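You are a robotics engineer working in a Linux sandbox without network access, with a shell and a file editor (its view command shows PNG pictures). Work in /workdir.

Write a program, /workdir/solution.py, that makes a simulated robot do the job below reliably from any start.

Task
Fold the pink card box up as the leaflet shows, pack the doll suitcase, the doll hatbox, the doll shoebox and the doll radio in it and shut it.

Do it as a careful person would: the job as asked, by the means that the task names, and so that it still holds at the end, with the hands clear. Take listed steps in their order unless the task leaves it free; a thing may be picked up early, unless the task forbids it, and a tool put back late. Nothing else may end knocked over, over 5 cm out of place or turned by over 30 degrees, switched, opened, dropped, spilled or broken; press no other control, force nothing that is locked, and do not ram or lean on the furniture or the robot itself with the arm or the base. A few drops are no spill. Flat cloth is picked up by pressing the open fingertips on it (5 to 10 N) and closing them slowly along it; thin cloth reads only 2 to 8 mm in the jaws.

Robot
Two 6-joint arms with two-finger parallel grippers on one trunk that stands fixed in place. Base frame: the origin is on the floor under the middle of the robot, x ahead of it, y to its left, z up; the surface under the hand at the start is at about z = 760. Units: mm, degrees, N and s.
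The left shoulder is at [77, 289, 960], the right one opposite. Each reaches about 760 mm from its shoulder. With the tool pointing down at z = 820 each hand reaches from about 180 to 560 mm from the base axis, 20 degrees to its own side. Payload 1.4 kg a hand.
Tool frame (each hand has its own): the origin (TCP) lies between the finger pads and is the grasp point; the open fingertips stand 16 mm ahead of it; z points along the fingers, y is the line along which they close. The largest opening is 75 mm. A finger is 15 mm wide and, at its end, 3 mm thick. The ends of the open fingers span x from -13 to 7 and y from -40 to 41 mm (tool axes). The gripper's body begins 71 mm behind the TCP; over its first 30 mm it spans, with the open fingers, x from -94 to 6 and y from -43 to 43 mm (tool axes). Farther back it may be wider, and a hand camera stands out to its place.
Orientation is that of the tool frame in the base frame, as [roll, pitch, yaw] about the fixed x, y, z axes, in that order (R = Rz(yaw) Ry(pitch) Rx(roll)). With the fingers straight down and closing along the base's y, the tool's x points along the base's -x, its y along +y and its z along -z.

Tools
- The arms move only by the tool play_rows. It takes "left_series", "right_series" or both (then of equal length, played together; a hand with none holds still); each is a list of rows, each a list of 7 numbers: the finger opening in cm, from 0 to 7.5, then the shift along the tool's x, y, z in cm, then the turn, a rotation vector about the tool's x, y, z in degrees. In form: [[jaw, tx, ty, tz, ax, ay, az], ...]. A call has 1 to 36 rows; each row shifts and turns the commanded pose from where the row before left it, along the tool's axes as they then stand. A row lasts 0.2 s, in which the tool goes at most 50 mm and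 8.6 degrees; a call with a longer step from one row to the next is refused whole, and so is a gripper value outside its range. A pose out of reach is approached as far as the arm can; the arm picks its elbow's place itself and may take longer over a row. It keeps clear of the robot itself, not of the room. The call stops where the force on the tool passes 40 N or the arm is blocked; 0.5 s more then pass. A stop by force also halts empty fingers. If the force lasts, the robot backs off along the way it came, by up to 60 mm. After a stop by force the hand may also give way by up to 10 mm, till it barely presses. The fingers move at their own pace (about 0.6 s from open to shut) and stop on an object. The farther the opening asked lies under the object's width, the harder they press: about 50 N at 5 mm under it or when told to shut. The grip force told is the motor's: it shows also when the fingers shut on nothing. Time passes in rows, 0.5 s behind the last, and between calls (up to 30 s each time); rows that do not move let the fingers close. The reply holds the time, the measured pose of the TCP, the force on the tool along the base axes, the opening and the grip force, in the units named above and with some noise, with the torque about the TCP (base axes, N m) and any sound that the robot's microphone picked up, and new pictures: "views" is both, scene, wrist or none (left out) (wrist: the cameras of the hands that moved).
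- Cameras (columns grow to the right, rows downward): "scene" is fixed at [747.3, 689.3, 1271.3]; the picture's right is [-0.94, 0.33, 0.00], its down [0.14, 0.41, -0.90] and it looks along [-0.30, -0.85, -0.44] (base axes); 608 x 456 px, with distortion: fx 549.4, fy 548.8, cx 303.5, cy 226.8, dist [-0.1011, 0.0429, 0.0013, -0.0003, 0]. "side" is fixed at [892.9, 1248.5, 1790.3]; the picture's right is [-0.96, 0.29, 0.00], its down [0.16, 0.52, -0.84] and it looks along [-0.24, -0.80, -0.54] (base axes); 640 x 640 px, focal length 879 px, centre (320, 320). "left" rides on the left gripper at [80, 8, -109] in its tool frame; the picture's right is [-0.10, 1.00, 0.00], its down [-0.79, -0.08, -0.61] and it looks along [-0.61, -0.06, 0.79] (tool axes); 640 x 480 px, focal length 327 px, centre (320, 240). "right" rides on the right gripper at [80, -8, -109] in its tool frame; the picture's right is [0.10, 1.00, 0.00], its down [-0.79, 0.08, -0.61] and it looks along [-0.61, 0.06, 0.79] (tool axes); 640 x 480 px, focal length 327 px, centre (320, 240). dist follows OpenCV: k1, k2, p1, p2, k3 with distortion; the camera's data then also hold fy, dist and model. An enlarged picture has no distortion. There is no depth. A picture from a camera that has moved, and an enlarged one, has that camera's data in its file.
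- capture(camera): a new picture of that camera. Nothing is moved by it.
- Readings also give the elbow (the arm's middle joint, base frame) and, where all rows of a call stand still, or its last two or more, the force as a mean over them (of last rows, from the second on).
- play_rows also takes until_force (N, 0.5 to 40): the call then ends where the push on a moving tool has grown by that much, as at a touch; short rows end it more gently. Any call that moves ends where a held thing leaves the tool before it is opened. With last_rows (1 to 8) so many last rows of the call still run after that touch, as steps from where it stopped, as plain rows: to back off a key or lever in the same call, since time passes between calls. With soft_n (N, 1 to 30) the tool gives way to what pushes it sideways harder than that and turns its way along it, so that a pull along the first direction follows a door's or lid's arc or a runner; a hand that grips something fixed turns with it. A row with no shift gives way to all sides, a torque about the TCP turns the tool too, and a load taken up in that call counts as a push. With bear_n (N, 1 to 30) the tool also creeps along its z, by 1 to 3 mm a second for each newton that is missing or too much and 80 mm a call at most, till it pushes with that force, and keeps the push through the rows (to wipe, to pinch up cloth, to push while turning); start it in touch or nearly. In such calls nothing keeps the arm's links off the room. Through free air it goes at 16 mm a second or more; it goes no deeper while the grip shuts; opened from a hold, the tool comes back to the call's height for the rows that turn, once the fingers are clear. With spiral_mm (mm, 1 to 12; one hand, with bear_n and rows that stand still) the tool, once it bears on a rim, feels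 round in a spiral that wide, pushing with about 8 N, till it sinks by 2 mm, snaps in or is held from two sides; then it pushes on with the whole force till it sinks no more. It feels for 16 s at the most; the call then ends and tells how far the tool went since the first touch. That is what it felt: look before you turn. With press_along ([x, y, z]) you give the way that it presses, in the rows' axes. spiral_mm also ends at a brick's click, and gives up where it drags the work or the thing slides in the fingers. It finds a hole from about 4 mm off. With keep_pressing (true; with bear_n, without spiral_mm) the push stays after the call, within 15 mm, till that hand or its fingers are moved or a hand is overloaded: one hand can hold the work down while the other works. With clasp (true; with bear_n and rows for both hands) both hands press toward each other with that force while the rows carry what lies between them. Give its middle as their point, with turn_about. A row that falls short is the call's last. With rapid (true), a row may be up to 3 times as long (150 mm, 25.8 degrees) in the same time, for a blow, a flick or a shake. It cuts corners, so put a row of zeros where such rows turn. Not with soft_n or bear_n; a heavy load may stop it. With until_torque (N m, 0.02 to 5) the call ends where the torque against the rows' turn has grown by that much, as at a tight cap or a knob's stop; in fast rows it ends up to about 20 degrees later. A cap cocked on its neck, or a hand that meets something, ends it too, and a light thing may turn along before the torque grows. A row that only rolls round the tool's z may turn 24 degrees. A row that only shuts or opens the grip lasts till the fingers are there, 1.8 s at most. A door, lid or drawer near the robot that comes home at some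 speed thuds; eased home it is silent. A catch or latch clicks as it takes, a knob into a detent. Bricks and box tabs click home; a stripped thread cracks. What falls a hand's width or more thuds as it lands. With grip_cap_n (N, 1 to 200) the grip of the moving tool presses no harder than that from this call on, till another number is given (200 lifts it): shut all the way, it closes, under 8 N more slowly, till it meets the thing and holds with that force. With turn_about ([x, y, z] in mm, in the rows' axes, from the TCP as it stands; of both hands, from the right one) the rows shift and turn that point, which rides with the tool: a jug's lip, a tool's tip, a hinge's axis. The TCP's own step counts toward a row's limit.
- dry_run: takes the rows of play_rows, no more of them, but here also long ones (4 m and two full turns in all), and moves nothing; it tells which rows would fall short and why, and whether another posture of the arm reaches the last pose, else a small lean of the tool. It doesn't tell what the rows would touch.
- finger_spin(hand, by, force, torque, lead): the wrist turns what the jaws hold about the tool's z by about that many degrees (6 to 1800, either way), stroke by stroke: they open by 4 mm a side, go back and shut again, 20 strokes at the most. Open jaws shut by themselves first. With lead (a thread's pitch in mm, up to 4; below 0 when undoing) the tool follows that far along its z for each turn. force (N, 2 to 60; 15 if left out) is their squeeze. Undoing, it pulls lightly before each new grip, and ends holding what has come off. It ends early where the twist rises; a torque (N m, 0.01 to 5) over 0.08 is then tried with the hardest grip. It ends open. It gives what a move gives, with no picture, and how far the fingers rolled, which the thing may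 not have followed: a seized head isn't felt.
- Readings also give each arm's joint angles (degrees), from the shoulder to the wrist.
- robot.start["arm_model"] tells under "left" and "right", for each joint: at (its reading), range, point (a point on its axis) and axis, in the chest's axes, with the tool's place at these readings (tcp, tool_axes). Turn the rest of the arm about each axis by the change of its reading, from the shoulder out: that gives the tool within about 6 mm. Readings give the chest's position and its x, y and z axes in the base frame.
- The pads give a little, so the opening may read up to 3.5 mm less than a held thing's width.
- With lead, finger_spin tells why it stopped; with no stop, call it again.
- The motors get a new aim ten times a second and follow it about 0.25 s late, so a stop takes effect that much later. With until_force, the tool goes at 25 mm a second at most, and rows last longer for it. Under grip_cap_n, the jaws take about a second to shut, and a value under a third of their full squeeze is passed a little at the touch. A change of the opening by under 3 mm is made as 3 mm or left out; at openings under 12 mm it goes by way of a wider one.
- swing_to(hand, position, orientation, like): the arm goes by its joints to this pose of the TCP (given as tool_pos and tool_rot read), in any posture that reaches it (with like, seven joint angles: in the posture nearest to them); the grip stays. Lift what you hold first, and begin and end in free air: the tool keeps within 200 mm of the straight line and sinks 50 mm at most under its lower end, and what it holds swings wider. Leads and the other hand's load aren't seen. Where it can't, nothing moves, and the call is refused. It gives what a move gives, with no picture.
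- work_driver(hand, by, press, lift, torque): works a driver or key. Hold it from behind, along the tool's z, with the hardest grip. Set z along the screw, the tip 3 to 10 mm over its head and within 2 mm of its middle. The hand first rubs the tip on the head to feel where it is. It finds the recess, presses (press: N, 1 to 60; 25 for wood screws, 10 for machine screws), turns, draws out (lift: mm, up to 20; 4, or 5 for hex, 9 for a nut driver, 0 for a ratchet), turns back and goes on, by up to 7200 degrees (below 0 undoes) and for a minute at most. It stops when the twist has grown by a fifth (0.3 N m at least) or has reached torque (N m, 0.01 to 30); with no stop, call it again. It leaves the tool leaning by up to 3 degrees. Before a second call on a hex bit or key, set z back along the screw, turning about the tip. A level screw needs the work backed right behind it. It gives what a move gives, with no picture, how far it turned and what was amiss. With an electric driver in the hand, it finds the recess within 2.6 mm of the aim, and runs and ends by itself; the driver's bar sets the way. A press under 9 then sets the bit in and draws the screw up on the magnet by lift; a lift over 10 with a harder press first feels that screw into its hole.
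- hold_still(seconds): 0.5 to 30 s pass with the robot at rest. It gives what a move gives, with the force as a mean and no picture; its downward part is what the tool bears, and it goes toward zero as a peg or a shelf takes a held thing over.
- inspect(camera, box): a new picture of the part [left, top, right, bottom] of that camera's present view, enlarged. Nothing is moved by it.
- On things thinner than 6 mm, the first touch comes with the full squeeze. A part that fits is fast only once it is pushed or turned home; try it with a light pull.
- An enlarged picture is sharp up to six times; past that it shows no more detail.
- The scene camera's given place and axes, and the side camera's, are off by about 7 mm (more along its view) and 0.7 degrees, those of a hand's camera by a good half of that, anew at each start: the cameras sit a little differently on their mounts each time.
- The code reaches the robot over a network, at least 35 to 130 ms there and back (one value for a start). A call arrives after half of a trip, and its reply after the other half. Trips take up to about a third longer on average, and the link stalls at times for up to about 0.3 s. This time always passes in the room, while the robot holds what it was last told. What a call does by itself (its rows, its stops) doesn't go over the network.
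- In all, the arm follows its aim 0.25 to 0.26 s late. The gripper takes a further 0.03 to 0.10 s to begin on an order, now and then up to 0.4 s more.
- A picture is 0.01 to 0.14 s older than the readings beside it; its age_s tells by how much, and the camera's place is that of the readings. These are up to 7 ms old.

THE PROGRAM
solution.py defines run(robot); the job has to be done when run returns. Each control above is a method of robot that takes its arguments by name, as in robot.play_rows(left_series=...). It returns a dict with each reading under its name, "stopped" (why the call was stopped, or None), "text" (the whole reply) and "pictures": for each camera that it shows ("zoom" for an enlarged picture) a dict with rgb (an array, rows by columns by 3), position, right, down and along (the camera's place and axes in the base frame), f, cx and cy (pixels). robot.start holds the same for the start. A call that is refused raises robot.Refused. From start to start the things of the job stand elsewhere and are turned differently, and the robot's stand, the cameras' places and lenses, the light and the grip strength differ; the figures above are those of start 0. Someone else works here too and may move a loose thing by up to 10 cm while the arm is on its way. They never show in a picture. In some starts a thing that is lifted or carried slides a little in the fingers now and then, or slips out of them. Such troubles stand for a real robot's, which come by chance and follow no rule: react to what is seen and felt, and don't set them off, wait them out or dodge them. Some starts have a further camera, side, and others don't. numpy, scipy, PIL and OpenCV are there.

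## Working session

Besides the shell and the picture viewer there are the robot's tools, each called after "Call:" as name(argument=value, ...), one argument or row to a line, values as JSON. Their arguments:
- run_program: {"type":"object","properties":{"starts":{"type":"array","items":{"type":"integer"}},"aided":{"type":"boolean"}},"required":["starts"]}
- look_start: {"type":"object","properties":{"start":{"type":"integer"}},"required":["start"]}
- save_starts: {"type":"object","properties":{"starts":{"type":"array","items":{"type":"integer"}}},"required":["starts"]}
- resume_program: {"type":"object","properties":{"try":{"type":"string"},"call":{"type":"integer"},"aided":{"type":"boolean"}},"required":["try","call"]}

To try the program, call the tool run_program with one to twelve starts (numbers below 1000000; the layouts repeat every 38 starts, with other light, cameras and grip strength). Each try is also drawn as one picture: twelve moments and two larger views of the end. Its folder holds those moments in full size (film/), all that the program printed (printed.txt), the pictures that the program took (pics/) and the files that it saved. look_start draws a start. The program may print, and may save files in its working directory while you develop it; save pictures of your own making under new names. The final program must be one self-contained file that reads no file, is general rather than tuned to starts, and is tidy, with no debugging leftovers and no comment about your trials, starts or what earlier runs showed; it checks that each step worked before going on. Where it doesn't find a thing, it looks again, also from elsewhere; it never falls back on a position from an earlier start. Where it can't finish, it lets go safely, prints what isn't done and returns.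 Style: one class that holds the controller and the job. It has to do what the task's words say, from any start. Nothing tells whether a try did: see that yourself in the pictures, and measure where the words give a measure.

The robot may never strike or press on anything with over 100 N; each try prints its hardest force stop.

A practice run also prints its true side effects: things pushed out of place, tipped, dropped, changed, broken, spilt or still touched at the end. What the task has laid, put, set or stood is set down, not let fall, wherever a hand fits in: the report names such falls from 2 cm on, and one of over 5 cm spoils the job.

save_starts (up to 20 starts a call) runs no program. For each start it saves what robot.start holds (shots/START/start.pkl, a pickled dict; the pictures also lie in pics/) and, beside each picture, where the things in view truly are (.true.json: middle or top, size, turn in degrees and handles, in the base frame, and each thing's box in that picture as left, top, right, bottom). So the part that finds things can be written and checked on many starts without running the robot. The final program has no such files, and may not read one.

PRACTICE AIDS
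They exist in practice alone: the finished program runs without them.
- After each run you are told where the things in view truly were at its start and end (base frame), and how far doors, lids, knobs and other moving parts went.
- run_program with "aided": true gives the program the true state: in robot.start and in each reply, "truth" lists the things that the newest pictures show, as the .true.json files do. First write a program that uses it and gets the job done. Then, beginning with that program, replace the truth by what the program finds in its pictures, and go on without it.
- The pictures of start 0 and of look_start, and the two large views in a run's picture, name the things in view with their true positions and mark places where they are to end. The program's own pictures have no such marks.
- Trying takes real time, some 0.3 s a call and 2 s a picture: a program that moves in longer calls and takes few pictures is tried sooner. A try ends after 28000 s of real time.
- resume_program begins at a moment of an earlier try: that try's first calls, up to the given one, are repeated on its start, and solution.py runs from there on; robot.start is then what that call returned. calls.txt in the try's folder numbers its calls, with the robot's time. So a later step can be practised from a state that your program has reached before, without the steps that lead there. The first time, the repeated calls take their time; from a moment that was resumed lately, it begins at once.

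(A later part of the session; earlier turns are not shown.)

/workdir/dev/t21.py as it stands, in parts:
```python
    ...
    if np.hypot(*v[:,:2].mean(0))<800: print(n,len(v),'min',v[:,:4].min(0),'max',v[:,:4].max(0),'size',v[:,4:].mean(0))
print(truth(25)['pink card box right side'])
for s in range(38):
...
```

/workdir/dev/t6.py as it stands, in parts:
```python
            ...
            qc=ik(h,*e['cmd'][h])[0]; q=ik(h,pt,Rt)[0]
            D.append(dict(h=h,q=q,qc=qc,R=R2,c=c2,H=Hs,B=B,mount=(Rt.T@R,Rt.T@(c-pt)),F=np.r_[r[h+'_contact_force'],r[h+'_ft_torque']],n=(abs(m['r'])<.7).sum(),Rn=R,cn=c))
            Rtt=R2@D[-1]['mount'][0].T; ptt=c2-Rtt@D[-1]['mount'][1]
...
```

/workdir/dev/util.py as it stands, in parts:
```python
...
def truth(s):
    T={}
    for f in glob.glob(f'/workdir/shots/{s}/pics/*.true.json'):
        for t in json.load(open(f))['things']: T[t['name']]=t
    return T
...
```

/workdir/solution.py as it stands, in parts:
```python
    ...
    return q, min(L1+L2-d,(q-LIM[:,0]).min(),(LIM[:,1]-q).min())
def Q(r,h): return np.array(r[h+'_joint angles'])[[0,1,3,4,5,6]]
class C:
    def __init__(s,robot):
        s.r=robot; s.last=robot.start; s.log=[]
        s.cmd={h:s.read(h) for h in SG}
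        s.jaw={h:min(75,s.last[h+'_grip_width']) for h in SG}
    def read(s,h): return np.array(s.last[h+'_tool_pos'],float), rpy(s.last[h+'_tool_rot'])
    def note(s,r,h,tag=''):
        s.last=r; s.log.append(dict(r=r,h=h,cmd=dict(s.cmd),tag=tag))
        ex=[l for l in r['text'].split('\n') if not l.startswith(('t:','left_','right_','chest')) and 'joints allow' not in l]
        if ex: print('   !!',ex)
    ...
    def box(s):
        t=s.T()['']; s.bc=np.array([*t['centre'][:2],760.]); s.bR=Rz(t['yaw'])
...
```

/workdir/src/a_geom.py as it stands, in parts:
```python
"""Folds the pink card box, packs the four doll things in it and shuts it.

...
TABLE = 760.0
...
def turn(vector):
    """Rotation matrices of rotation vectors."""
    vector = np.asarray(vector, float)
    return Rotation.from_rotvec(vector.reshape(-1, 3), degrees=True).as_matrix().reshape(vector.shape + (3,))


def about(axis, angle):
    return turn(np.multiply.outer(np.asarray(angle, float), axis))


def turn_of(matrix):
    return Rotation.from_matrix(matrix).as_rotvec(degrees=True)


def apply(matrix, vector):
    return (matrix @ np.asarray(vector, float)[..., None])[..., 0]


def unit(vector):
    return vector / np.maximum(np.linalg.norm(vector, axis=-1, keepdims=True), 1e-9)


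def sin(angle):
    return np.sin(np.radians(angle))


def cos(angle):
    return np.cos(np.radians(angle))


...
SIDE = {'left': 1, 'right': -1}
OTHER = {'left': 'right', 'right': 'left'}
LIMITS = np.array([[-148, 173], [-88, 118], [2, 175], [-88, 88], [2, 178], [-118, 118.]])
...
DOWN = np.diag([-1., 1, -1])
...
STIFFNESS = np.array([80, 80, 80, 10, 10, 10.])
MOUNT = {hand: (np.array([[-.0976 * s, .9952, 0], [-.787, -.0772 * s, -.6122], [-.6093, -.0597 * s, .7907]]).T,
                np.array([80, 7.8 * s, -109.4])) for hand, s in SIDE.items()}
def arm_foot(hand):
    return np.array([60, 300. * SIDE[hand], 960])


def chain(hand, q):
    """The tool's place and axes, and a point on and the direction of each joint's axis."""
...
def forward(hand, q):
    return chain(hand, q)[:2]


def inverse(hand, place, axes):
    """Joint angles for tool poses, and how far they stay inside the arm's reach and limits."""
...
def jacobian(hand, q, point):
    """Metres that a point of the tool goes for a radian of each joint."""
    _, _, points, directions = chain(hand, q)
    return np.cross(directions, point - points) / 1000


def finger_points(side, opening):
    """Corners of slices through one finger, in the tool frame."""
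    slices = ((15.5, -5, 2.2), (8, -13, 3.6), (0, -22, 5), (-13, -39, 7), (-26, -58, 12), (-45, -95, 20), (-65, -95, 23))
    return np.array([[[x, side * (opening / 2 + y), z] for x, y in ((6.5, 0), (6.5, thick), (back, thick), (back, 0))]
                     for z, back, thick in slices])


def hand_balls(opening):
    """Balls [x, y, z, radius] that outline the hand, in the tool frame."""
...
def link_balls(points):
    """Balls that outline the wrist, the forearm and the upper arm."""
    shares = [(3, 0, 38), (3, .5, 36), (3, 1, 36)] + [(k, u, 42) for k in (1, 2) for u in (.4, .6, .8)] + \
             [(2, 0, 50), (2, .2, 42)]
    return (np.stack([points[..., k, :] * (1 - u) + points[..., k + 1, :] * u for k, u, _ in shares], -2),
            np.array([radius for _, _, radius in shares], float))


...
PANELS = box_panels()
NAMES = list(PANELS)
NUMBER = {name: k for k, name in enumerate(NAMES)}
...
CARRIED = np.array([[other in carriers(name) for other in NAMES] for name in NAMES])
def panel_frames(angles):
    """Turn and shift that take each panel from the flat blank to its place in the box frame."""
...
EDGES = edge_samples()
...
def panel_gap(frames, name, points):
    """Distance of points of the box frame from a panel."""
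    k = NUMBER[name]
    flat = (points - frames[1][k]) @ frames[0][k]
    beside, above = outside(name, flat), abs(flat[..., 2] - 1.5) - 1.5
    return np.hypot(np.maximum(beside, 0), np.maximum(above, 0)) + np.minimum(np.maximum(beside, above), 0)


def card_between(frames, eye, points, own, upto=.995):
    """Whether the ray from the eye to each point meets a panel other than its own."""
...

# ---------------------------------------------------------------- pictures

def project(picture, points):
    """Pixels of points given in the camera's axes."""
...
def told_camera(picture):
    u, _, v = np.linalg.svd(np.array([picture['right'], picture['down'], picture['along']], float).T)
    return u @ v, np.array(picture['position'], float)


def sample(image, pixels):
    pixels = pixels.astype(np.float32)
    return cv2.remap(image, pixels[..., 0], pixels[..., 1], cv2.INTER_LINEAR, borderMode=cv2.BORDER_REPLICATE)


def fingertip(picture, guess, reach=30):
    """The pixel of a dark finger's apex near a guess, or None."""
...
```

```bash
cd /workdir/src; cat > b_core.py <<'EOF'


# The estimate: the box's x, y and yaw; its creases; for each arm the joint offsets, the camera's mount and the
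# foot's place; each fixed camera's error; and the play of the joints in the newest picture.
BOX, CREASES = np.arange(3), np.arange(3, 18)
ARM = {'left': np.arange(18, 35), 'right': np.arange(35, 52)}
FIXED = {'scene': np.arange(52, 58), 'side': np.arange(58, 64)}
PLAY = np.arange(64, 70)
PLAY_SPREAD = np.array([.12, .06, .06, .1, .1, .1])


class Trouble(Exception):
    """A step can't be done."""


class BoxJob:
    def __init__(self, robot):
        self.robot, self.reply = robot, robot.start
        self.random = np.random.default_rng(0)
        self.x = np.zeros(70)
        spread = np.r_[15, 15, 2, [.2] * 15, ([2] * 6 + [4, 4, 9] + [.5] * 3 + [5, 5, 3, .2, .2]) * 2,
                       [7, 7, 12, .7, .7, .7] * 2, PLAY_SPREAD]
        self.P = np.diag(spread ** 2)
        self.aim = {hand: forward(hand, self.reading(hand)) for hand in SIDE}
        self.goal = {hand: self.reading(hand) for hand in SIDE}
        self.jaw = {hand: 75.0 for hand in SIDE}
        self.drag = {hand: np.array([.3, 1, .75, .7, .5, .5]) for hand in SIDE}
        self.blocks = {}

    # ------------------------------------------------------------ where things are

    def reading(self, hand):
        return np.array(self.reply[hand + '_joint angles'], float)[[0, 1, 3, 4, 5, 6]]

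    def opening(self, hand):
        return float(self.reply[hand + '_grip_width'])

    def angle(self, name):
        return self.x[CREASES[NUMBER[name]]]

    def angles(self, **changes):
        angles = self.x[CREASES]
        for name, angle in changes.items():
            angles[NUMBER[name]] = angle
        return angles

    def box_frame(self, x=None):
        x = self.x if x is None else x
        return about(Z, x[2]), np.array([x[0], x[1], TABLE])

    def arm_frame(self, hand, x=None):
        """Turn and shift from the frame in which an arm's joints are reckoned to the box frame."""
        x = self.x if x is None else x
        axes, origin = self.box_frame(x)
        error = x[ARM[hand]]
        tilt = turn([*error[15:], 0])
        return axes.T @ tilt, axes.T @ (arm_foot(hand) - tilt @ arm_foot(hand) + error[12:15] - origin)

    def tool(self, hand, q=None, x=None):
        """The tool's true place and axes in the box frame, at these joint readings."""
        x = self.x if x is None else x
        axes, shift = self.arm_frame(hand, x)
        place, tool = forward(hand, (self.reading(hand) if q is None else q) + x[ARM[hand][:6]])
        return place @ axes.T + shift, axes @ tool

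    def joints(self, hand, place, tool):
        """The joint readings that put the tool at poses of the box frame, and the room left in reach."""
        axes, shift = self.arm_frame(hand)
        q, room = inverse(hand, (place - shift) @ axes, axes.T @ tool)
        q = q - self.x[ARM[hand][:6]]
        return q, np.minimum(room, np.minimum(q - LIMITS[:, 0], LIMITS[:, 1] - q).min(-1))

    def mount(self, hand, x):
        axes, place = MOUNT[hand]
        return axes @ turn(x[ARM[hand][9:12]]), place + axes @ x[ARM[hand][6:9]]

    def camera(self, picture, x):
        """A picture's camera in the box frame."""
        name = picture['name']
        if name in SIDE:
            place, tool = self.tool(name, picture['joints'][name] + x[PLAY], x)
            axes, offset = self.mount(name, x)
            return tool @ axes, place + tool @ offset
        (axes, place), (box, origin) = picture['told'], self.box_frame(x)
        return box.T @ axes @ turn(x[FIXED[name][3:]]), box.T @ (place + axes @ x[FIXED[name][:3]] - origin)

    def arm_balls(self, hand, q, opening):
        """Centres (box frame) and radii of the balls that outline an arm."""
        axes, shift = self.arm_frame(hand)
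        place, tool, points, _ = chain(hand, q + self.x[ARM[hand][:6]])
        balls, (links, radii) = hand_balls(opening), link_balls(points)
        centres = np.concatenate([place[..., None, :] + balls[:, :3] @ np.swapaxes(tool, -1, -2), links], -2)
        return centres @ axes.T + shift, np.r_[balls[:, 3], radii]

    # ------------------------------------------------------------ seeing

    def shoot(self, name, box=None):
        if box is None:
            self.note(self.robot.capture(camera=name))
            return self.develop(name, self.reply['pictures'][name])
        self.note(self.robot.inspect(camera=name, box=[int(v) for v in box]))
        return self.develop(name, self.reply['pictures']['zoom'])

    def develop(self, name, picture):
        image = cv2.GaussianBlur(picture['rgb'].astype(np.float32), (0, 0), .6)
        return dict(picture, name=name, image=image, told=told_camera(picture),
                    joints={hand: self.reading(hand) for hand in SIDE},
                    openings={hand: self.opening(hand) for hand in SIDE})

    def arm_mask(self, picture, x):
        """The pixels that the arms may cover."""
        axes, eye = self.camera(picture, x)
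        mask = np.zeros(picture['rgb'].shape[:2], np.uint8)
        for hand in SIDE:
            q, opening = picture['joints'][hand], picture['openings'][hand]
            place, tool = self.tool(hand, q, x)
            own = hand == picture['name']
            for side in (1, -1):
                seen = (finger_points(side, opening) @ tool.T + place - eye) @ axes
                for piece in np.concatenate([seen[:-1], seen[1:]], 1):
                    if piece[:, 2].min() > 10:
                        cv2.fillConvexPoly(mask, cv2.convexHull(np.int32(project(picture, piece))), 1)
            centres, radii = self.arm_balls(hand, q, opening)
            for centre, radius in zip((centres - eye) @ axes, radii):
                if radius > 0 and centre[2] > 2 * radius and not (own and radius > 15):
                    cv2.circle(mask, np.int32(project(picture, centre)).tolist(),
                               int(1.3 * radius * picture['f'] / centre[2]), 1, -1)
        return cv2.dilate(mask, np.ones((9, 9), np.uint8))

    def edge_marks(self, picture, x, reach, mask):
        """Finds the card's cut edges near where the estimate x puts them."""
        axes, eye = self.camera(picture, x)
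        frames = panel_frames(x[CREASES])
        k = EDGES[:, 0].astype(int)
        turns, shifts = frames[0][k], frames[1][k]
        normal = turns[:, :, 2]
        facing = (normal * unit(eye - apply(turns, np.c_[EDGES[:, 1:3], 0 * k + 1.5]) - shifts)).sum(1)
        flat = np.c_[EDGES[:, 1:3], np.where(facing > 0, 3., 0.)]
        points, outward = apply(turns, flat) + shifts, apply(turns[:, :, :2], EDGES[:, 3:5])

        def pixel(p):
            return project(picture, (p - eye) @ axes)

        at = pixel(points)
        along = unit(pixel(points + np.cross(normal, outward)) - at)
        across = np.c_[along[:, 1], -along[:, 0]]
        across *= np.sign((across * (pixel(points + outward) - at)).sum(1))[:, None]
        cut = ((pixel(points - 3 * normal * np.sign(facing)[:, None]) - at) * across).sum(1)
        use = (abs(facing) > .2) & ((points - eye) @ axes[:, 2] > 30) & (at > 3).all(1) & \
              (at < np.array(mask.shape[::-1]) - 4).all(1)
        use &= ~card_between(frames, eye, points - 2 * outward, k) & ~card_between(frames, eye, points, k)
        use &= (cut > 1.5) | (k == 0) | ~card_between(frames, eye, points + 2.5 * outward, k, 9)
        use[use] = mask[at[use, 1].astype(int), at[use, 0].astype(int)] == 0
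        if not use.any():
            return None
        k, flat, at, along, across = k[use], flat[use], at[use], along[use], across[use]
        steps = np.arange(-reach - 4, reach + 4.01, .5)
        grid = at[:, None] + steps[:, None] * across[:, None]
        colour = sum(sample(picture['image'], grid + j * along[:, None]) for j in (-1, 0, 1)) / 3
        pink = colour[..., 0] - colour[..., 1]
        fall, inside = pink[:, 6:-10] - pink[:, 10:-6], pink[:, 2:-14]
        good = (inside > .14 * colour[:, 2:-14, 0]) & (inside > 14) & \
               (np.minimum(pink[:, 11:-5], pink[:, 13:-3]) < .72 * inside) & (sample(mask, grid)[:, 12:-4] == 0)
        score = np.where(good, fall / np.maximum(inside, 1), 0)
        peak = (score >= np.roll(score, 1, 1)) & (score > np.roll(score, -1, 1)) & (score > .16)
        peak[:, [0, -1]] = False
        weight = np.where(peak, np.minimum(score, .4) * np.exp(-.5 * (steps[8:-8] / (.8 * reach)) ** 2), 0)
        found, best = weight.max(1) > 0, np.clip(weight.argmax(1), 1, fall.shape[1] - 2)
        a, b, c = (fall[np.arange(len(k)), best + j] for j in (-1, 0, 1))
        offset = steps[8:-8][best] + .5 * np.clip(.5 * (a - c) / np.minimum(a - 2 * b + c, -1e-6), -1, 1)
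        return dict(panel=k[found], flat=flat[found], across=across[found], sought=k,
                    pixel=(at + offset[:, None] * across)[found])

    def edge_misses(self, picture, x, marks):
        """How far the estimate x misses the marks, in pixels, and how that changes with x."""
        axes, eye = self.camera(picture, x)
        turns, shifts = panel_frames(x[CREASES])
        k = marks['panel']
        points = apply(turns[k], marks['flat']) + shifts[k]

        def miss(p):
            return ((project(picture, (p - eye) @ axes) - marks['pixel']) * marks['across']).sum(1)

        misses = miss(points)
        slope = np.stack([miss(points + .01 * e) - misses for e in (X, Y, Z)], 1) / .01
        by_camera = -np.c_[slope, np.radians(np.cross(points - eye, slope))]
        name = picture['name']
        free = np.r_[BOX, ARM[name], PLAY] if name in SIDE else np.r_[BOX, FIXED[name]]
        J = np.zeros((len(k), len(x)))
        for i in free:
            moved_axes, moved_eye = self.camera(picture, x + .01 * (np.arange(len(x)) == i))
            change = moved_axes @ axes.T
            J[:, i] = by_camera @ np.r_[moved_eye - eye, np.degrees(change[[2, 0, 1], [1, 2, 0]])] / .01
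        for j, (_, point, axis, *_) in enumerate(PANELS.values()):
            swing = np.cross(turns[j] @ axis, points - turns[j] @ point - shifts[j])
            J[:, CREASES[j]] = np.radians((slope * swing).sum(1)) * CARRIED[k, j]
        return misses, J

    def fit(self, picture, x, reaches, mask):
        """Fits the estimate to a picture, beginning at x. Gives a score, the estimate, its information and the marks."""
        known = np.linalg.inv(self.P)
        for reach in reaches:
            marks = self.edge_marks(picture, x, reach, mask)
            if marks is None or len(marks['panel']) < 8:
                return -np.inf, x, known, None
            misses, J = self.edge_misses(picture, x, marks)
            for scale in np.maximum(.6, reach / np.array([3, 5, 7, 9])):
                weight = .25 / (1 + (misses / scale) ** 2) ** 2 / scale ** 2
                information = known + J.T * weight @ J
                step = -np.linalg.solve(information, J.T @ (weight * misses) + known @ (x - self.x))
                x, misses = x + step, misses + J @ step
        marks['misses'] = misses
        return np.exp(-misses ** 2).sum() - (x - self.x) @ known @ (x - self.x), x, information, marks

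    def study(self, picture, tries=1):
        """Takes a picture's edges into the estimate."""
        self.forget(PLAY, PLAY_SPREAD)
        self.x[PLAY] = 0
        if picture['name'] in SIDE and picture['openings'][picture['name']] > 30:
            self.study_fingers(picture)
        mask = self.arm_mask(picture, self.x)
        starts = [self.x] + list(self.random.multivariate_normal(self.x, self.P * .6, tries - 1))
        reaches = (20, 12, 6, 3, 3) if tries > 1 else (10, 6, 3, 3)
        _, x, information, marks = max((self.fit(picture, x, reaches, mask) for x in starts), key=lambda fit: fit[0])
        if marks is not None:
            self.x, self.P = x, np.linalg.inv(information)
        return marks

    def study_fingers(self, picture):
        """The fingertips in a hand's own picture tell where its camera sits."""
        hand = picture['name']

        def pixels(x):
            axes, place = self.mount(hand, x)
            tips = np.array([[7, side * (picture['openings'][hand] / 2 + 1.3), 13.2] for side in (1, -1)])
            return project(picture, (tips - place) @ axes).ravel()

        tips = [fingertip(picture, guess + [0, 4]) for guess in pixels(self.x).reshape(2, 2)]
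        if all(tip is not None for tip in tips):
            self.measure(lambda x: pixels(x) - np.ravel(tips), ARM[hand][6:12], 1.0)

    def measure(self, miss, free, spread):
        """Takes a measurement into the estimate, unless it is too unlikely."""
        misses = np.atleast_1d(miss(self.x))
        J = np.zeros((len(misses), len(self.x)))
        for i in free:
            J[:, i] = (miss(self.x + .01 * (np.arange(len(self.x)) == i)) - misses) / .01
        expected = J @ self.P @ J.T + spread ** 2 * np.eye(len(misses))
        if misses @ np.linalg.solve(expected, misses) > 12 + 2 * len(misses):
            return False
        gain = self.P @ J.T @ np.linalg.inv(expected)
        self.x, self.P = self.x - gain @ misses, self.P - gain @ expected @ gain.T
        return True

    def forget(self, which, spread):
        self.P[which], self.P[:, which] = 0, 0
        self.P[which, which] = np.square(spread)

    def doubt(self, which, spread):
        self.P[which, which] += np.square(spread)

    # ------------------------------------------------------------ keeping clear

    def gaps(self, hand, q, opening, angles=None, skip=(), other=None):
        """The arm's least distance from the table, the card, the things around and the other arm."""
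        centres, radii = self.arm_balls(hand, q, opening)
        frames = panel_frames(self.angles() if angles is None else angles)
        gaps = {'table': (centres[..., 2] - radii).min(-1)}
        for name in NAMES:
            if name not in skip:
                gaps[name] = (panel_gap(frames, name, centres) - radii).min(-1)
        axes, origin = self.box_frame()
        big = (radii > 0) | (np.arange(len(radii)) % 7 == 0)
        world = centres[..., big, :] @ axes.T + origin
        for name, (block_axes, middle, half) in self.blocks.items():
            if name not in skip:
                beyond = abs((world - middle) @ block_axes) - half
                gaps[name] = (np.linalg.norm(np.maximum(beyond, 0), axis=-1) + np.minimum(beyond.max(-1), 0)
                              - radii[big]).min(-1)
        if 'arm' not in skip:
            other = (self.reading(OTHER[hand]), self.jaw[OTHER[hand]]) if other is None else other
            theirs, their_radii = self.arm_balls(OTHER[hand], *other)
            mine, theirs = centres[..., big, :], theirs[big]
            squares = (mine ** 2).sum(-1)[..., None] + (theirs ** 2).sum(-1) - 2 * mine @ theirs.T
            gaps['arm'] = (np.sqrt(np.maximum(squares, 0)) - radii[big, None] - their_radii[big]).min((-1, -2))
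        return gaps

    def clearance(self, hand, q, opening, **options):
        return np.min(list(self.gaps(hand, q, opening, **options).values()), 0)

    def way_between(self, hand, start, end, opening, margin):
        """Joint readings of a free way from start to end, through as few stops as can be found."""
        def line(a, b):
            return np.linspace(a, b, int(abs(b - a).max() / 2.5) + 2)

        def free(a, b):
            q = line(a, b)
            ease = np.minimum(abs(q - start).max(1) / 2 + ends[0], abs(q - end).max(1) / 2 + ends[1])
            return (self.clearance(hand, q, opening) >= np.minimum(margin, ease)).all()

        ends = self.clearance(hand, np.array([start, end]), opening) - 1
        if free(start, end):
            return [end]
        trees = [[[start]], [[end]]]
        for count in range(400):
            tree, other = trees[count % 2], trees[1 - count % 2]
            branch = tree[self.random.integers(len(tree))]
            stop = branch[-1] + self.random.random() * .5 * (other[0][0] - branch[-1]) + \
                self.random.random() * (self.random.normal(size=6) * [10, 8, 12, 20, 20, 30] - [0, 15, 0, 0, 0, 0])
            stop = np.clip(stop, LIMITS[:, 0] + 6, LIMITS[:, 1] - 6)
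            if inverse(hand, *forward(hand, stop))[1] < 3 or abs(inverse(hand, *forward(hand, stop))[0] - stop).max() > .1 \
                    or not free(branch[-1], stop):
                continue
            tree.append(branch + [stop])
            for rest in sorted(other, key=lambda b: len(b) * 30 + abs(b[-1] - stop).max())[:3]:
                if free(stop, rest[-1]):
                    way = tree[-1] + rest[::-1]
                    return (way[::-1] if count % 2 else way)[1:]
        raise Trouble(f'the {hand} arm finds no free way')

    # ------------------------------------------------------------ moving

    def note(self, reply):
        self.reply = reply

    def rows(self, hand, goals, jaws, extra=None):
        """Rows that lead the joints through these readings, with an allowance for their friction."""
        rows, last = [], self.goal[hand]
        for i, (goal, jaw) in enumerate(zip(goals, jaws)):
            order = goal + self.drag[hand] * np.clip((goal - last) / .06, -1, 1) + (0 if extra is None else extra[i])
            (place, axes), (old_place, old_axes) = forward(hand, order), self.aim[hand]
            swing = turn_of(old_axes.T @ axes)
            count = int(max(np.linalg.norm(place - old_place) / 48, np.linalg.norm(swing) / 8.4)) + 1
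            for j in range(count):
                shift = (old_axes @ turn(swing * j / count)).T @ (place - old_place) / count
                rows.append([float(v) for v in (np.clip(jaw, 0, 75) / 10, *shift / 10, *swing / count)])
            self.aim[hand], last = (place, axes), goal
        self.goal[hand], self.jaw[hand] = last, float(jaws[-1])
        return rows

    def play(self, hand, goals, jaw=None, extra=None, **options):
        goals = np.reshape(goals, (-1, 6))
        rows = self.rows(hand, goals, np.broadcast_to(self.jaw[hand] if jaw is None else jaw, len(goals)), extra)
        for i in range(0, len(rows), 36):
            self.note(self.robot.play_rows(**{hand + '_series': rows[i:i + 36]}, **options))
            if self.reply['stopped'] or 'out of reach' in self.reply['text']:
                self.aim[hand], self.goal[hand] = forward(hand, self.reading(hand)), self.reading(hand)
                return False
        return True

    def travel(self, hand, end, jaw=None, margin=12):
        """Takes a hand through free air to these joint readings."""
        jaw = self.jaw[hand] if jaw is None else jaw
        stops = [self.reading(hand)] + self.way_between(hand, self.reading(hand), end, max(jaw, self.jaw[hand]), margin)
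        goals = []
        for a, b in zip(stops[:-1], stops[1:]):
            places, axes = forward(hand, np.linspace(a, b, 9))
            length = np.linalg.norm(np.diff(places, axis=0), axis=1).max() * 8
            swing = np.linalg.norm(turn_of(np.swapaxes(axes[:-1], 1, 2) @ axes[1:]), axis=1).max() * 8
            count = int(max(length / 30, swing / 6)) + 2
            share = np.linspace(0, 1, count + 1)[1:, None]
            goals += list(a + (b - a) * (share - .1 * sin(360 * share)))
        return self.play(hand, goals, jaw)

    def settle(self, hand, within=.6):
        """Brings a hand that is in free air to its goal."""
        for _ in range(3):
            goal, q = self.goal[hand], self.reading(hand)
            if np.linalg.norm(forward(hand, q)[0] - forward(hand, goal)[0]) < within:
                return
            pull = inverse(hand, *self.aim[hand])[0] - q
            way = np.where(abs(goal - q) > .06, np.sign(goal - q), 0)
            self.play(hand, goal, extra=[np.where(pull * way > .7 * self.drag[hand], pull, way * self.drag[hand])])

    def line(self, hand, place, axes=None, step=8):
        """Joint readings along a straight line from the hand's goal to a pose of the box frame."""
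        start, start_axes = self.tool(hand, self.goal[hand])
        swing = np.zeros(3) if axes is None else turn_of(axes @ start_axes.T)
        share = np.linspace(0, 1, int(max(np.linalg.norm(place - start), 2 * np.linalg.norm(swing)) / step) + 2)[1:, None]
        return self.joints(hand, start + share * (place - start), turn(share * swing) @ start_axes)[0]

    def push(self, hand, q, force, tip=(0, 0, 15)):
        """What to add to joint readings so that a point of the tool pushes with a force (box frame)."""
        place, axes = forward(hand, q)
        lever = jacobian(hand, q, (place + axes @ np.array(tip, float))[..., None, :])
        return np.degrees(apply(lever, np.asarray(force, float) @ self.arm_frame(hand)[0]) / STIFFNESS)

    def leans(self, most=60, count=6000):
        """Random tool axes that lean from straight down by no more than so much."""
        lean, bearing = most * np.sqrt(self.random.random(count)), self.random.uniform(0, 360, count)
        return turn(np.c_[cos(bearing), sin(bearing), 0 * lean] * lean[:, None]) @ \
            about(Z, self.random.uniform(0, 360, count)) @ DOWN

    # ------------------------------------------------------------ getting to know the arms

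    def calibrate(self, hand, count=5):
        """Looks at the blank from several sides, so that the estimate learns the arm's errors."""
        axes = self.leans(55, 20000)
        places = self.random.uniform([-170, -140, 70], [170, 140, 170], (len(axes), 3))
        q, room = self.joints(hand, places, axes)
        eye, view = places + axes @ MOUNT[hand][1], axes @ MOUNT[hand][0] @ unit(Z - .25 * Y)
        spot = eye - view * (eye[:, 2:] / np.minimum(view[:, 2:], -.01))
        q = q[(room > 7) & (view[:, 2] < -.5) & (abs(spot[:, 0]) < 80) & (abs(spot[:, 1] - 10) < 120)][:150]
        q = q[self.clearance(hand, q, 75) > 45]
        seen = []
        for i in range(count):
            weights = np.array([2, 1.5, 1, 1, 1.5, .6])
            if seen:
                k = np.min([np.linalg.norm((q - old) * weights, axis=1) for old in seen], 0).argmax()
            else:
                k = np.linalg.norm((q - self.reading(hand)) * weights, axis=1).argmin()
            seen.append(q[k])
            self.travel(hand, q[k], 75, margin=35)
            self.study(self.shoot(hand), tries=10 if i < 3 else 1)
EOF
cat > d_dev.py <<'EOF'


import pickle, time, os
np.set_printoptions(precision=1, suppress=True, linewidth=220)
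TRUE = {'front': 'front wall', 'top': 'wall top', 'inner': 'inner wall', 'back': 'back wall', 'lid': 'lid', 'flap': 'lid flap',
        'sideR': 'right side', 'sideL': 'left side', 'earR': 'right front ear', 'earL': 'left front ear',
        'rearR': 'right back ear', 'rearL': 'left back ear', 'wingR': 'right lid wing', 'wingL': 'left lid wing'}


class Dev(BoxJob):
    def __init__(self, robot):
        self.log, self.tr, self.calls = [], {}, 0
        super().__init__(robot)
        self.take_truth(robot.start)

    def take_truth(self, reply):
        self.fresh = {t['name'].replace('pink card box', '').strip(): t for t in reply.get('truth', [])}
        self.tr.update(self.fresh)

    def note(self, reply):
        self.reply = reply
        self.calls += 1
        self.take_truth(reply)
        self.log.append(dict(r={k: v for k, v in reply.items() if k != 'pictures'}, aim=dict(self.aim), goal=dict(self.goal), x=self.x.copy(), call=self.calls))
        ex = [l for l in reply['text'].split('\n') if not l.startswith(('t:', 'left_', 'right_', 'chest')) and 'joints allow' not in l]
        if ex: print('   !!', self.calls, ex)

    def ta(self, *names):
        return ' '.join(f"{n}={self.tr[TRUE[n]]['now']:.0f}{'' if TRUE[n] in self.fresh else '?'}" for n in (names or TRUE) if TRUE[n] in self.tr and (names or abs(self.tr[TRUE[n]]['now']) > 1.5))

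    def tb(self):
        t = self.tr['']; return np.array([*t['centre'][:2], t['yaw']])

    def use_truth(self, box=False):
        for n, m in TRUE.items():
            if m in self.tr: self.x[CREASES[NUMBER[n]]] = self.tr[m]['now']
        if box: self.x[BOX] = self.tb()

    def dev_blocks(self):
        axes, origin = self.box_frame()
        def block(lo, hi):
            lo, hi = np.array(lo, float), np.array(hi, float); return axes, origin + axes @ (lo + hi) / 2, (hi - lo) / 2
        self.blocks = {'swing': block((260, -20, 0), (500, 300, 215)), 'leaflet': block((-200, 320, 0), (200, 500, 260)),
                       'tray': block((-500, -300, 0), (-175, 300, 25)),
                       'beam': (np.eye(3), np.array([30, 0, 800.]), np.array([135, 420, 50.]))}

    def status(self, hand, tag='', tip=(0, 0, 15), names=()):
        p, R = self.tool(hand); g, G = self.tool(hand, self.goal[hand])
        F = self.box_frame()[0].T @ np.array(self.reply[hand + '_contact_force'])
        print(f'{self.calls:3d} {tag} tip', p + R @ tip, 'err', p + R @ tip - g - G @ tip, 'F', F, 'w', self.opening(hand), self.ta(*names), 'box', self.tb())

    def zoom(self, name, point, size):
        pic = self.develop(name, self.robot.start['pictures'][name]) if not hasattr(self, 'first') else self.first[name]
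        axes, eye = self.camera(pic, self.x); c = (np.array(point, float) - eye) @ axes; u = project(pic, c); r = size / 2 * pic['f'] / c[2]
        H, W = pic['rgb'].shape[:2]; u = np.clip(u, [r, .75 * r], [W - r, H - .75 * r])
        return self.shoot(name, [u[0] - r, u[1] - .75 * r, u[0] + r, u[1] + .75 * r])

    def begin(self):
        self.x[BOX] = self.tb(); self.forget(BOX, [.4, .4, .3]); self.dev_blocks()
        self.first = {n: self.develop(n, p) for n, p in self.reply['pictures'].items()}
        for n in ('scene', 'side'):
            if n in self.first: self.study(self.first[n], 5)

    def park(self, hand):
        self.travel(hand, np.array([-25 if hand == 'left' else -10, -5, 95, 70, 90, 0.]), margin=25)

    def study(self, picture, tries=1):
        t = time.time(); m = super().study(picture, tries)
        if m is not None: print('   study', picture['name'], len(m['sought']), (abs(m['misses']) < .7).sum(), 'play', self.x[PLAY] / PLAY_SPREAD, f'{time.time() - t:.2f}s')
        else: print('   study failed')
        return m

    def save(self, name='state.pkl'):
        keep = {k: getattr(self, k) for k in ('x', 'P', 'aim', 'goal', 'jaw', 'drag', 'blocks', 'calls', 'tr')}
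        keep['first'] = {n: {k: (v if k not in ('rgb', 'image') else np.zeros(v.shape[:2] + (0,))) for k, v in p.items()} for n, p in self.first.items()}
        pickle.dump(keep, open(name, 'wb')); pickle.dump(self.log, open('log.pkl', 'wb'))
        print('saved', name, 'at call', self.calls)

    def load(self, path):
        self.__dict__.update(pickle.load(open(path, 'rb'))); self.take_truth(self.reply)
EOF
cat > e1.py <<'EOF'


def run(robot):
    c = Dev(robot); c.begin()
    print(os.getcwd(), os.path.exists('/workdir/runs/009_start25/log.pkl'))
    for h in ('right', 'left'):
        c.park(OTHER[h]); c.calibrate(h, 6); print(h, c.x[ARM[h]], '\n', np.sqrt(np.diag(c.P))[ARM[h]])
    c.park('left'); c.save()
    for h in ('right',):
        R = c.leans(20); P = np.array([100, 0, 60.]); q, room = c.joints(h, P, R); k = room.argmax(); c.travel(h, q[k]); c.status(h)
        for i in range(8):
            c.play(h, c.line(h, P + c.random.normal(size=3) * 15)); c.status(h, 'move'); print('     ', c.goal[h] - c.reading(h))
            if i < 2: c.note(robot.hold_still(seconds=5)); c.status(h, 'wait')
            c.settle(h); c.status(h, 'settled')
    c.save('end.pkl')
EOF
cat > mk.sh <<'EOF'
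#!/bin/bash
cd /workdir/src; cat a_geom.py b_core.py $( [ -f c_job.py ] && echo c_job.py ) d_dev.py "$@" > /workdir/solution.py; python -c "import ast;ast.parse(open('/workdir/solution.py').read())"
EOF
chmod +x mk.sh; ./mk.sh e1.py; python - <<'EOF'
import sys; sys.path.insert(0,'/workdir/dev')
from util import *
print([n for n in truth(25) if 'pink' in n])
EOF
```

```text
['pink card box', 'pink card box inside', 'pink card box inner wall', 'pink card box wall top', 'pink card box front wall', 'pink card box right front ear', 'pink card box right side', 'pink card box left front ear', 'pink card box left side', 'pink card box back wall', 'pink card box right back ear']
```

Call:
run_program(
  starts=[25],
  aided=true,
)

```text
start 25: the program crashed; ended at 5 s after 3 calls; force stops 0; side effects: none; picture: runs/010_start25/film.png
truly, at the start (base frame, mm): pink card box middle [397.0, -119.0, 761.0], turned -125.0 degrees; doll suitcase middle [655.0, 205.0, 773.0], turned 163.0 degrees; pink card box inside top [399.0, -120.0, 763.0], turned -125.0 degrees; doll hatbox middle [569.0, 235.0, 773.0], turned 159.0 degrees; doll shoebox middle [624.0, 125.0, 773.0], turned 152.0 degrees; doll radio middle [539.0, 158.0, 772.0], turned 165.0 degrees; pink card box inner wall middle [275.0, -32.0, 761.0], turned to 0.0 degrees (shut 90.0, open 0.0); pink card box wall top middle [297.0, -48.0, 761.0], turned to -0.0 degrees (shut 90.0, open 0.0); pink card box front wall middle [319.0, -64.0, 761.0], turned to -0.0 degrees (shut 90.0, open 0.0); pink card box right front ear middle [248.0, -161.0, 761.0], turned to -0.0 degrees (shut 90.0, open 0.0); pink card box right side middle [328.0, -217.0, 761.0], turned to 0.0 degrees (shut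 90.0, open 0.0); pink card box left front ear middle [387.0, 36.0, 761.0], turned to -0.0 degrees (shut 90.0, open 0.0); pink card box left side middle [467.0, -20.0, 761.0], turned to 0.0 degrees (shut 90.0, open 0.0); pink card box back wall middle [476.0, -174.0, 761.0], turned to -0.0 degrees (shut 90.0, open 0.0); pink card box right back ear middle [406.0, -272.0, 761.0], turned to 0.0 degrees (shut 90.0, open 0.0); small white tray middle [597.0, 180.0, 765.0], turned 159.0 degrees
truly, at the end (base frame, mm): pink card box middle [397.0, -119.0, 761.0], turned -125.0 degrees; doll suitcase middle [655.0, 205.0, 773.0], turned 163.0 degrees; pink card box inside top [399.0, -120.0, 763.0], turned -125.0 degrees; doll hatbox middle [569.0, 235.0, 773.0], turned 159.0 degrees; doll shoebox middle [624.0, 125.0, 773.0], turned 152.0 degrees; doll radio middle [539.0, 158.0, 772.0], turned 165.0 degrees; pink card box front wall middle [319.0, -64.0, 761.0], turned to -0.0 degrees (shut 90.0, open 0.0); pink card box wall top middle [297.0, -48.0, 761.0], turned to -0.0 degrees (shut 90.0, open 0.0); pink card box inner wall middle [275.0, -32.0, 761.0], turned to 0.0 degrees (shut 90.0, open 0.0); pink card box right front ear middle [248.0, -161.0, 761.0], turned to -0.0 degrees (shut 90.0, open 0.0); pink card box left front ear middle [387.0, 36.0, 761.0], turned to -0.0 degrees (shut 90.0, open 0.0); pink card box right side middle [328.0, -217.0, 761.0], turned to 0.0 degrees (shut 90.0, open 0.0); pink card box left side middle [467.0, -20.0, 761.0], turned to 0.0 degrees (shut 90.0, open 0.0); pink card box back wall middle [476.0, -174.0, 761.0], turned to -0.0 degrees (shut 90.0, open 0.0); pink card box right back ear middle [406.0, -272.0, 761.0],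 turned to 0.0 degrees (shut 90.0, open 0.0); pink card box left back ear middle [544.0, -75.0, 761.0], turned to 0.0 degrees (shut 90.0, open 0.0)
truly, parts that move: pink card box inner wall turns from 90 (shut) to 0 (open) degrees: 0 at the start, 0 to 0 on the way, 0 at the end; pink card box wall top turns from 90 (shut) to 0 (open) degrees: -0 at the start, -0 to -0 on the way, -0 at the end; pink card box front wall turns from 90 (shut) to 0 (open) degrees: -0 at the start, -0 to -0 on the way, -0 at the end; pink card box right front ear turns from 90 (shut) to 0 (open) degrees: -0 at the start, -0 to -0 on the way, -0 at the end; pink card box right side turns from 90 (shut) to 0 (open) degrees: 0 at the start, 0 to 0 on the way, 0 at the end; pink card box left front ear turns from 90 (shut) to 0 (open) degrees: -0 at the start, -0 to -0 on the way, -0 at the end; pink card box left side turns from 90 (shut) to 0 (open) degrees: 0 at the start, 0 to 0 on the way, 0 at the end; pink card box back wall turns from 90 (shut) to 0 (open) degrees: -0 at the start, -0 to -0 on the way, -0 at the end
   study scene 433 356 play [0. 0. 0. 0. 0. 0.] 0.19s
   study side 327 274 play [0. 0. 0. 0. 0. 0.] 0.17s
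/workdir/runs/010_start25 True
   !! 3 ['taken']
Traceback (most recent call last):
  File "solution.py", line 795, in run
    c.park(OTHER[h]); c.calibrate(h, 6); print(h, c.x[ARM[h]], '\n', np.sqrt(np.diag(c.P))[ARM[h]])
                      ~~~~~~~~~~~^^^^^^
  File "solution.py", line 708, in calibrate
    self.study(self.shoot(hand), tries=10 if i < 3 else 1)
               ~~~~~~~~~~^^^^^^
  File "solution.py", line 394, in shoot
    return self.develop(name, self.reply['pictures'][name])
           ~~~~~~~~~~~~^^^^^^^^^^^^^^^^^^^^^^^^^^^^^^^^^^^^
  File "solution.py", line 401, in develop
    joints={hand: self.reading(hand) for hand in SIDE},
                  ~~~~~~~~~~~~^^^^^^
  File "solution.py", line 327, in reading
    return np.array(self.reply[hand + '_joint angles'], float)[[0, 1, 3, 4, 5, 6]]
                    ~~~~~~~~~~^^^^^^^^^^^^^^^^^^^^^^^^
KeyError: 'left_joint angles'
```

```bash
cd /workdir/src; python - <<'EOF'
s=open('b_core.py').read()
s=s.replace("""            self.note(self.robot.capture(camera=name))
            return self.develop(name, self.reply['pictures'][name])
        self.note(self.robot.inspect(camera=name, box=[int(v) for v in box]))
        return self.develop(name, self.reply['pictures']['zoom'])""","""            return self.develop(name, self.robot.capture(camera=name)['pictures'][name])
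        return self.develop(name, self.robot.inspect(camera=name, box=[int(v) for v in box])['pictures']['zoom'])""")
open('b_core.py','w').write(s)
s=open('d_dev.py').read()
s=s.replace("""    def take_truth(""","""    def shoot(self, name, box=None):
        self.calls += 1
        return super().shoot(name, box)

    def take_truth(""")
open('d_dev.py','w').write(s)
EOF
./mk.sh e1.py
```

```text
(no output)
```

Call:
run_program(
  starts=[25],
  aided=true,
)

```text
start 25: the program ran to its end; ended at 131 s after 65 calls; force stops 0; side effects: none; picture: runs/011_start25/film.png
truly, at the start (base frame, mm): pink card box middle [397.0, -119.0, 761.0], turned -125.0 degrees; doll suitcase middle [655.0, 205.0, 773.0], turned 163.0 degrees; pink card box inside top [399.0, -120.0, 763.0], turned -125.0 degrees; doll hatbox middle [569.0, 235.0, 773.0], turned 159.0 degrees; doll shoebox middle [624.0, 125.0, 773.0], turned 152.0 degrees; doll radio middle [539.0, 158.0, 772.0], turned 165.0 degrees; pink card box inner wall middle [275.0, -32.0, 761.0], turned to 0.0 degrees (shut 90.0, open 0.0); pink card box wall top middle [297.0, -48.0, 761.0], turned to -0.0 degrees (shut 90.0, open 0.0); pink card box front wall middle [319.0, -64.0, 761.0], turned to -0.0 degrees (shut 90.0, open 0.0); pink card box right front ear middle [248.0, -161.0, 761.0], turned to -0.0 degrees (shut 90.0, open 0.0); pink card box right side middle [328.0, -217.0, 761.0], turned to 0.0 degrees (shut 90.0, open 0.0); pink card box left front ear middle [387.0, 36.0, 761.0], turned to -0.0 degrees (shut 90.0, open 0.0); pink card box left side middle [467.0, -20.0, 761.0], turned to 0.0 degrees (shut 90.0, open 0.0); pink card box back wall middle [476.0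, -174.0, 761.0], turned to -0.0 degrees (shut 90.0, open 0.0); pink card box right back ear middle [406.0, -272.0, 761.0], turned to 0.0 degrees (shut 90.0, open 0.0); small white tray middle [597.0, 180.0, 765.0], turned 159.0 degrees
truly, at the end (base frame, mm): pink card box middle [397.0, -119.0, 761.0], turned -125.0 degrees; doll suitcase middle [655.0, 205.0, 773.0], turned 163.0 degrees; pink card box inside top [399.0, -120.0, 763.0], turned -125.0 degrees; doll hatbox middle [569.0, 235.0, 773.0], turned 159.0 degrees; doll shoebox middle [624.0, 125.0, 773.0], turned 152.0 degrees; doll radio middle [539.0, 158.0, 772.0], turned 165.0 degrees; pink card box right side middle [328.0, -217.0, 761.0], turned to 0.0 degrees (shut 90.0, open 0.0); pink card box right front ear middle [248.0, -161.0, 761.0], turned to -0.0 degrees (shut 90.0, open 0.0); pink card box right back ear middle [406.0, -272.0, 761.0], turned to 0.0 degrees (shut 90.0, open 0.0); pink card box front wall middle [319.0, -64.0, 761.0], turned to -0.0 degrees (shut 90.0, open 0.0); pink card box back wall middle [476.0, -174.0, 761.0], turned to -0.0 degrees (shut 90.0, open 0.0); pink card box wall top middle [297.0, -48.0, 761.0], turned to -0.0 degrees (shut 90.0, open 0.0); pink card box inner wall middle [275.0, -32.0, 761.0], turned to 0.0 degrees (shut 90.0, open 0.0); red dress doll left leg middle [348.0, -404.0, 837.0], turned to 25.0 degrees (shut 0.0, open 90.0); red dress doll right leg middle [344.0, -405.0, 858.0], turned to 66.0 degrees (shut 0.0, open 90.0); swing seat middle [350.0, -414.0, 829.0], turned to 5.2 degrees (shut 0.0, open 45.0)
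truly, parts that move: pink card box inner wall turns from 90 (shut) to 0 (open) degrees: 0 at the start, 0 to 0 on the way, 0 at the end; pink card box wall top turns from 90 (shut) to 0 (open) degrees: -0 at the start, -0 to -0 on the way, -0 at the end; pink card box front wall turns from 90 (shut) to 0 (open) degrees: -0 at the start, -0 to -0 on the way, -0 at the end; pink card box right front ear turns from 90 (shut) to 0 (open) degrees: -0 at the start, -0 to -0 on the way, -0 at the end; pink card box right side turns from 90 (shut) to 0 (open) degrees: 0 at the start, 0 to 0 on the way, 0 at the end; pink card box left front ear turns from 90 (shut) to 0 (open) degrees: -0 at the start, -0 to -0 on the way, -0 at the end; pink card box left side turns from 90 (shut) to 0 (open) degrees: 0 at the start, 0 to 0 on the way, 0 at the end; pink card box back wall turns from 90 (shut) to 0 (open) degrees: -0 at the start, -0 to -0 on the way, -0 at the end
 2.3  -0.6  -0.4   1.7 -10.4  -0.3  -0.3   0.1  -4.4  -3.8   2.3   0.1  -0.7] 
 [0.1 0.2 0.1 0.1 0.1 0.2 0.4 0.2 0.4 0.1 0.1 0.1 0.8 0.6 0.9 0.1 0.1]
saved state.pkl at call 30
 31  tip [100.4   1.8  43. ] err [ 1.7 -0.3 -2.2] F [0.2 1.  0.7] w 75.1  box [ 397. -119. -125.]
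 32 move tip [119.    8.6  35.1] err [0.  0.4 1.9] F [-1.6  0.6  0. ] w 75.1  box [ 397. -119. -125.]
      [ 0.1  0.4 -0.1 -0.1  0.1  0.3]
 33 wait tip [119.    8.6  35.1] err [0.  0.4 1.9] F [-1.1  0.7 -1.4] w 75.1  box [ 397. -119. -125.]
 36 settled tip [117.7   9.8  31.7] err [-1.3  1.6 -1.6] F [ 0.5 -1.7  0.8] w 75.1  box [ 397. -119. -125.]
 37 move tip [113.8  14.8  28.6] err [-2.7  1.2 -1.3] F [ 0.7 -1.2 -0.6] w 75.1  box [ 397. -119. -125.]
      [-0.1 -0.4  0.3  0.5  0.1  0.2]
 38 wait tip [114.1  15.2  28.6] err [-2.3  1.6 -1.3] F [ 0.4 -1.1 -0.2] w 75.1  box [ 397. -119. -125.]
 41 settled tip [120.   11.   30.6] err [ 3.6 -2.6  0.7] F [-2.1  1.4 -1. ] w 75.1  box [ 397. -119. -125.]
 42 move tip [95.8 -2.  62.4] err [-1.   1.1  3. ] F [ 0.4  0.6 -1.1] w 75.1  box [ 397. -119. -125.]
      [ 0.1  0.4  0.2 -0.2 -0.1 -0.1]
 45 settled tip [97.2 -1.8 59. ] err [ 0.4  1.3 -0.5] F [-0.3  1.8 -0.2] w 75.1  box [ 397. -119. -125.]
 46 move tip [103.6  38.   52.1] err [-1.1  1.2 -1.2] F [ 1.6 -3.2  0.2] w 75.1  box [ 397. -119. -125.]
      [ 0.  -0.3  0.2  0.3 -0.1  0.1]
 49 settled tip [103.9  37.2  53.9] err [-0.7  0.4  0.6] F [-1.8  2.1 -1. ] w 75.1  box [ 397. -119. -125.]
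 50 move tip [98.  -1.7 38.5] err [-0.2 -0.3  1.5] F [-0.7  1.1 -0.6] w 75.1  box [ 397. -119. -125.]
      [-0.1  0.4 -0.2  0.  -0.1 -0.2]
 53 settled tip [100.4  -2.   35.9] err [ 2.2 -0.6 -1. ] F [ 3.2 -1.4  0. ] w 75.1  box [ 397. -119. -125.]
 54 move tip [128.6   6.8  64.1] err [ 3.5 -3.1  1.8] F [-0.1 -0.1 -1. ] w 75.1  box [ 397. -119. -125.]
      [-0.1  0.8 -0.5 -0.7 -0.1 -0.1]
 57 settled tip [123.3  10.1  61.4] err [-1.8  0.2 -0.9] F [ 0.6 -0.5  0.3] w 75.1  box [ 397. -119. -125.]
 58 move tip [126.3 -24.7  51.3] err [ 0.3 -0.7  0.3] F [-2.   1.5 -0.3] w 75.1  box [ 397. -119. -125.]
      [ 0.   0.5 -0.5  0.4  0.1 -0.2]
 61 settled tip [128.6 -25.3  50.2] err [ 2.6 -1.4 -0.8] F [ 0.8 -0.4  0.6] w 75.1  box [ 397. -119. -125.]
 62 move tip [115.4  -9.9  32.5] err [-0.8  1.5 -1.3] F [ 0.4 -1.6 -0.1] w 75.1  box [ 397. -119. -125.]
      [ 0.3 -0.6  0.4  0.   0.3  0.4]
 65 settled tip [117.6 -11.1  35.5] err [1.4 0.3 1.7] F [-0.9 -0.  -1.1] w 75.1  box [ 397. -119. -125.]
saved end.pkl at call 65
```

```bash
cat /workdir/runs/011_start25/printed.txt
```

```text
   study scene 433 356 play [0. 0. 0. 0. 0. 0.] 0.18s
   study side 327 274 play [0. 0. 0. 0. 0. 0.] 0.16s
/workdir/runs/011_start25 True
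   study right 336 302 play [ 0.  -0.   0.  -0.   0.   0.1] 0.45s
   study right 312 276 play [-0.8 -0.  -0.3 -0.4  0.2 -0.2] 0.45s
   study right 251 215 play [-0.9  0.2  0.3  0.2 -0.6 -0.2] 0.47s
   study right 219 178 play [ 0.3  0.6  0.4  0.  -0.3  0.3] 0.05s
   study right 173 138 play [-1.4  0.2  0.3  0.3  0.2  0.3] 0.04s
   study right 271 223 play [-0.6 -0.6  0.1  0.4  0.2  0.1] 0.05s
right [ 0.7 -0.1  0.5 -2.5  1.4  1.3  1.7 -4.1 -3.   0.2 -0.3  0.1 -6.3 -1.3  2.9 -0.2 -0. ] 
 [0.2 0.2 0.2 0.2 0.1 0.2 0.4 0.2 0.4 0.1 0.1 0.1 0.9 1.3 0.7 0.1 0.1]
   study left 305 229 play [ 0.  -0.  -0.   0.   0.1 -0. ] 0.46s
   study left 182 175 play [-1.4  0.3  0.3  0.3  0.4 -0.4] 0.44s
   study left 281 269 play [-0.7 -0.2  0.1  0.1  0.3  0.1] 0.45s
   study left 216 188 play [-0.9 -0.1 -0.3 -0.5  0.7  0.5] 0.04s
   study left 307 274 play [-0.7 -1.8 -0.8  0.1  1.5  1. ] 0.05s
   study left 248 167 play [ 0.6  0.7  0.5  0.6 -0.   1. ] 0.04s
left [ -0.2   1.1  -0.2  -0.2   2.3  -0.6  -0.4   1.7 -10.4  -0.3  -0.3   0.1  -4.4  -3.8   2.3   0.1  -0.7] 
 [0.1 0.2 0.1 0.1 0.1 0.2 0.4 0.2 0.4 0.1 0.1 0.1 0.8 0.6 0.9 0.1 0.1]
saved state.pkl at call 30
 31  tip [100.4   1.8  43. ] err [ 1.7 -0.3 -2.2] F [0.2 1.  0.7] w 75.1  box [ 397. -119. -125.]
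 32 move tip [119.    8.6  35.1] err [0.  0.4 1.9] F [-1.6  0.6  0. ] w 75.1  box [ 397. -119. -125.]
      [ 0.1  0.4 -0.1 -0.1  0.1  0.3]
 33 wait tip [119.    8.6  35.1] err [0.  0.4 1.9] F [-1.1  0.7 -1.4] w 75.1  box [ 397. -119. -125.]
 36 settled tip [117.7   9.8  31.7] err [-1.3  1.6 -1.6] F [ 0.5 -1.7  0.8] w 75.1  box [ 397. -119. -125.]
 37 move tip [113.8  14.8  28.6] err [-2.7  1.2 -1.3] F [ 0.7 -1.2 -0.6] w 75.1  box [ 397. -119. -125.]
      [-0.1 -0.4  0.3  0.5  0.1  0.2]
 38 wait tip [114.1  15.2  28.6] err [-2.3  1.6 -1.3] F [ 0.4 -1.1 -0.2] w 75.1  box [ 397. -119. -125.]
 41 settled tip [120.   11.   30.6] err [ 3.6 -2.6  0.7] F [-2.1  1.4 -1. ] w 75.1  box [ 397. -119. -125.]
 42 move tip [95.8 -2.  62.4] err [-1.   1.1  3. ] F [ 0.4  0.6 -1.1] w 75.1  box [ 397. -119. -125.]
      [ 0.1  0.4  0.2 -0.2 -0.1 -0.1]
 45 settled tip [97.2 -1.8 59. ] err [ 0.4  1.3 -0.5] F [-0.3  1.8 -0.2] w 75.1  box [ 397. -119. -125.]
 46 move tip [103.6  38.   52.1] err [-1.1  1.2 -1.2] F [ 1.6 -3.2  0.2] w 75.1  box [ 397. -119. -125.]
      [ 0.  -0.3  0.2  0.3 -0.1  0.1]
 49 settled tip [103.9  37.2  53.9] err [-0.7  0.4  0.6] F [-1.8  2.1 -1. ] w 75.1  box [ 397. -119. -125.]
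 50 move tip [98.  -1.7 38.5] err [-0.2 -0.3  1.5] F [-0.7  1.1 -0.6] w 75.1  box [ 397. -119. -125.]
      [-0.1  0.4 -0.2  0.  -0.1 -0.2]
 53 settled tip [100.4  -2.   35.9] err [ 2.2 -0.6 -1. ] F [ 3.2 -1.4  0. ] w 75.1  box [ 397. -119. -125.]
 54 move tip [128.6   6.8  64.1] err [ 3.5 -3.1  1.8] F [-0.1 -0.1 -1. ] w 75.1  box [ 397. -119. -125.]
      [-0.1  0.8 -0.5 -0.7 -0.1 -0.1]
 57 settled tip [123.3  10.1  61.4] err [-1.8  0.2 -0.9] F [ 0.6 -0.5  0.3] w 75.1  box [ 397. -119. -125.]
 58 move tip [126.3 -24.7  51.3] err [ 0.3 -0.7  0.3] F [-2.   1.5 -0.3] w 75.1  box [ 397. -119. -125.]
      [ 0.   0.5 -0.5  0.4  0.1 -0.2]
 61 settled tip [128.6 -25.3  50.2] err [ 2.6 -1.4 -0.8] F [ 0.8 -0.4  0.6] w 75.1  box [ 397. -119. -125.]
 62 move tip [115.4  -9.9  32.5] err [-0.8  1.5 -1.3] F [ 0.4 -1.6 -0.1] w 75.1  box [ 397. -119. -125.]
      [ 0.3 -0.6  0.4  0.   0.3  0.4]
 65 settled tip [117.6 -11.1  35.5] err [1.4 0.3 1.7] F [-0.9 -0.  -1.1] w 75.1  box [ 397. -119. -125.]
saved end.pkl at call 65
```

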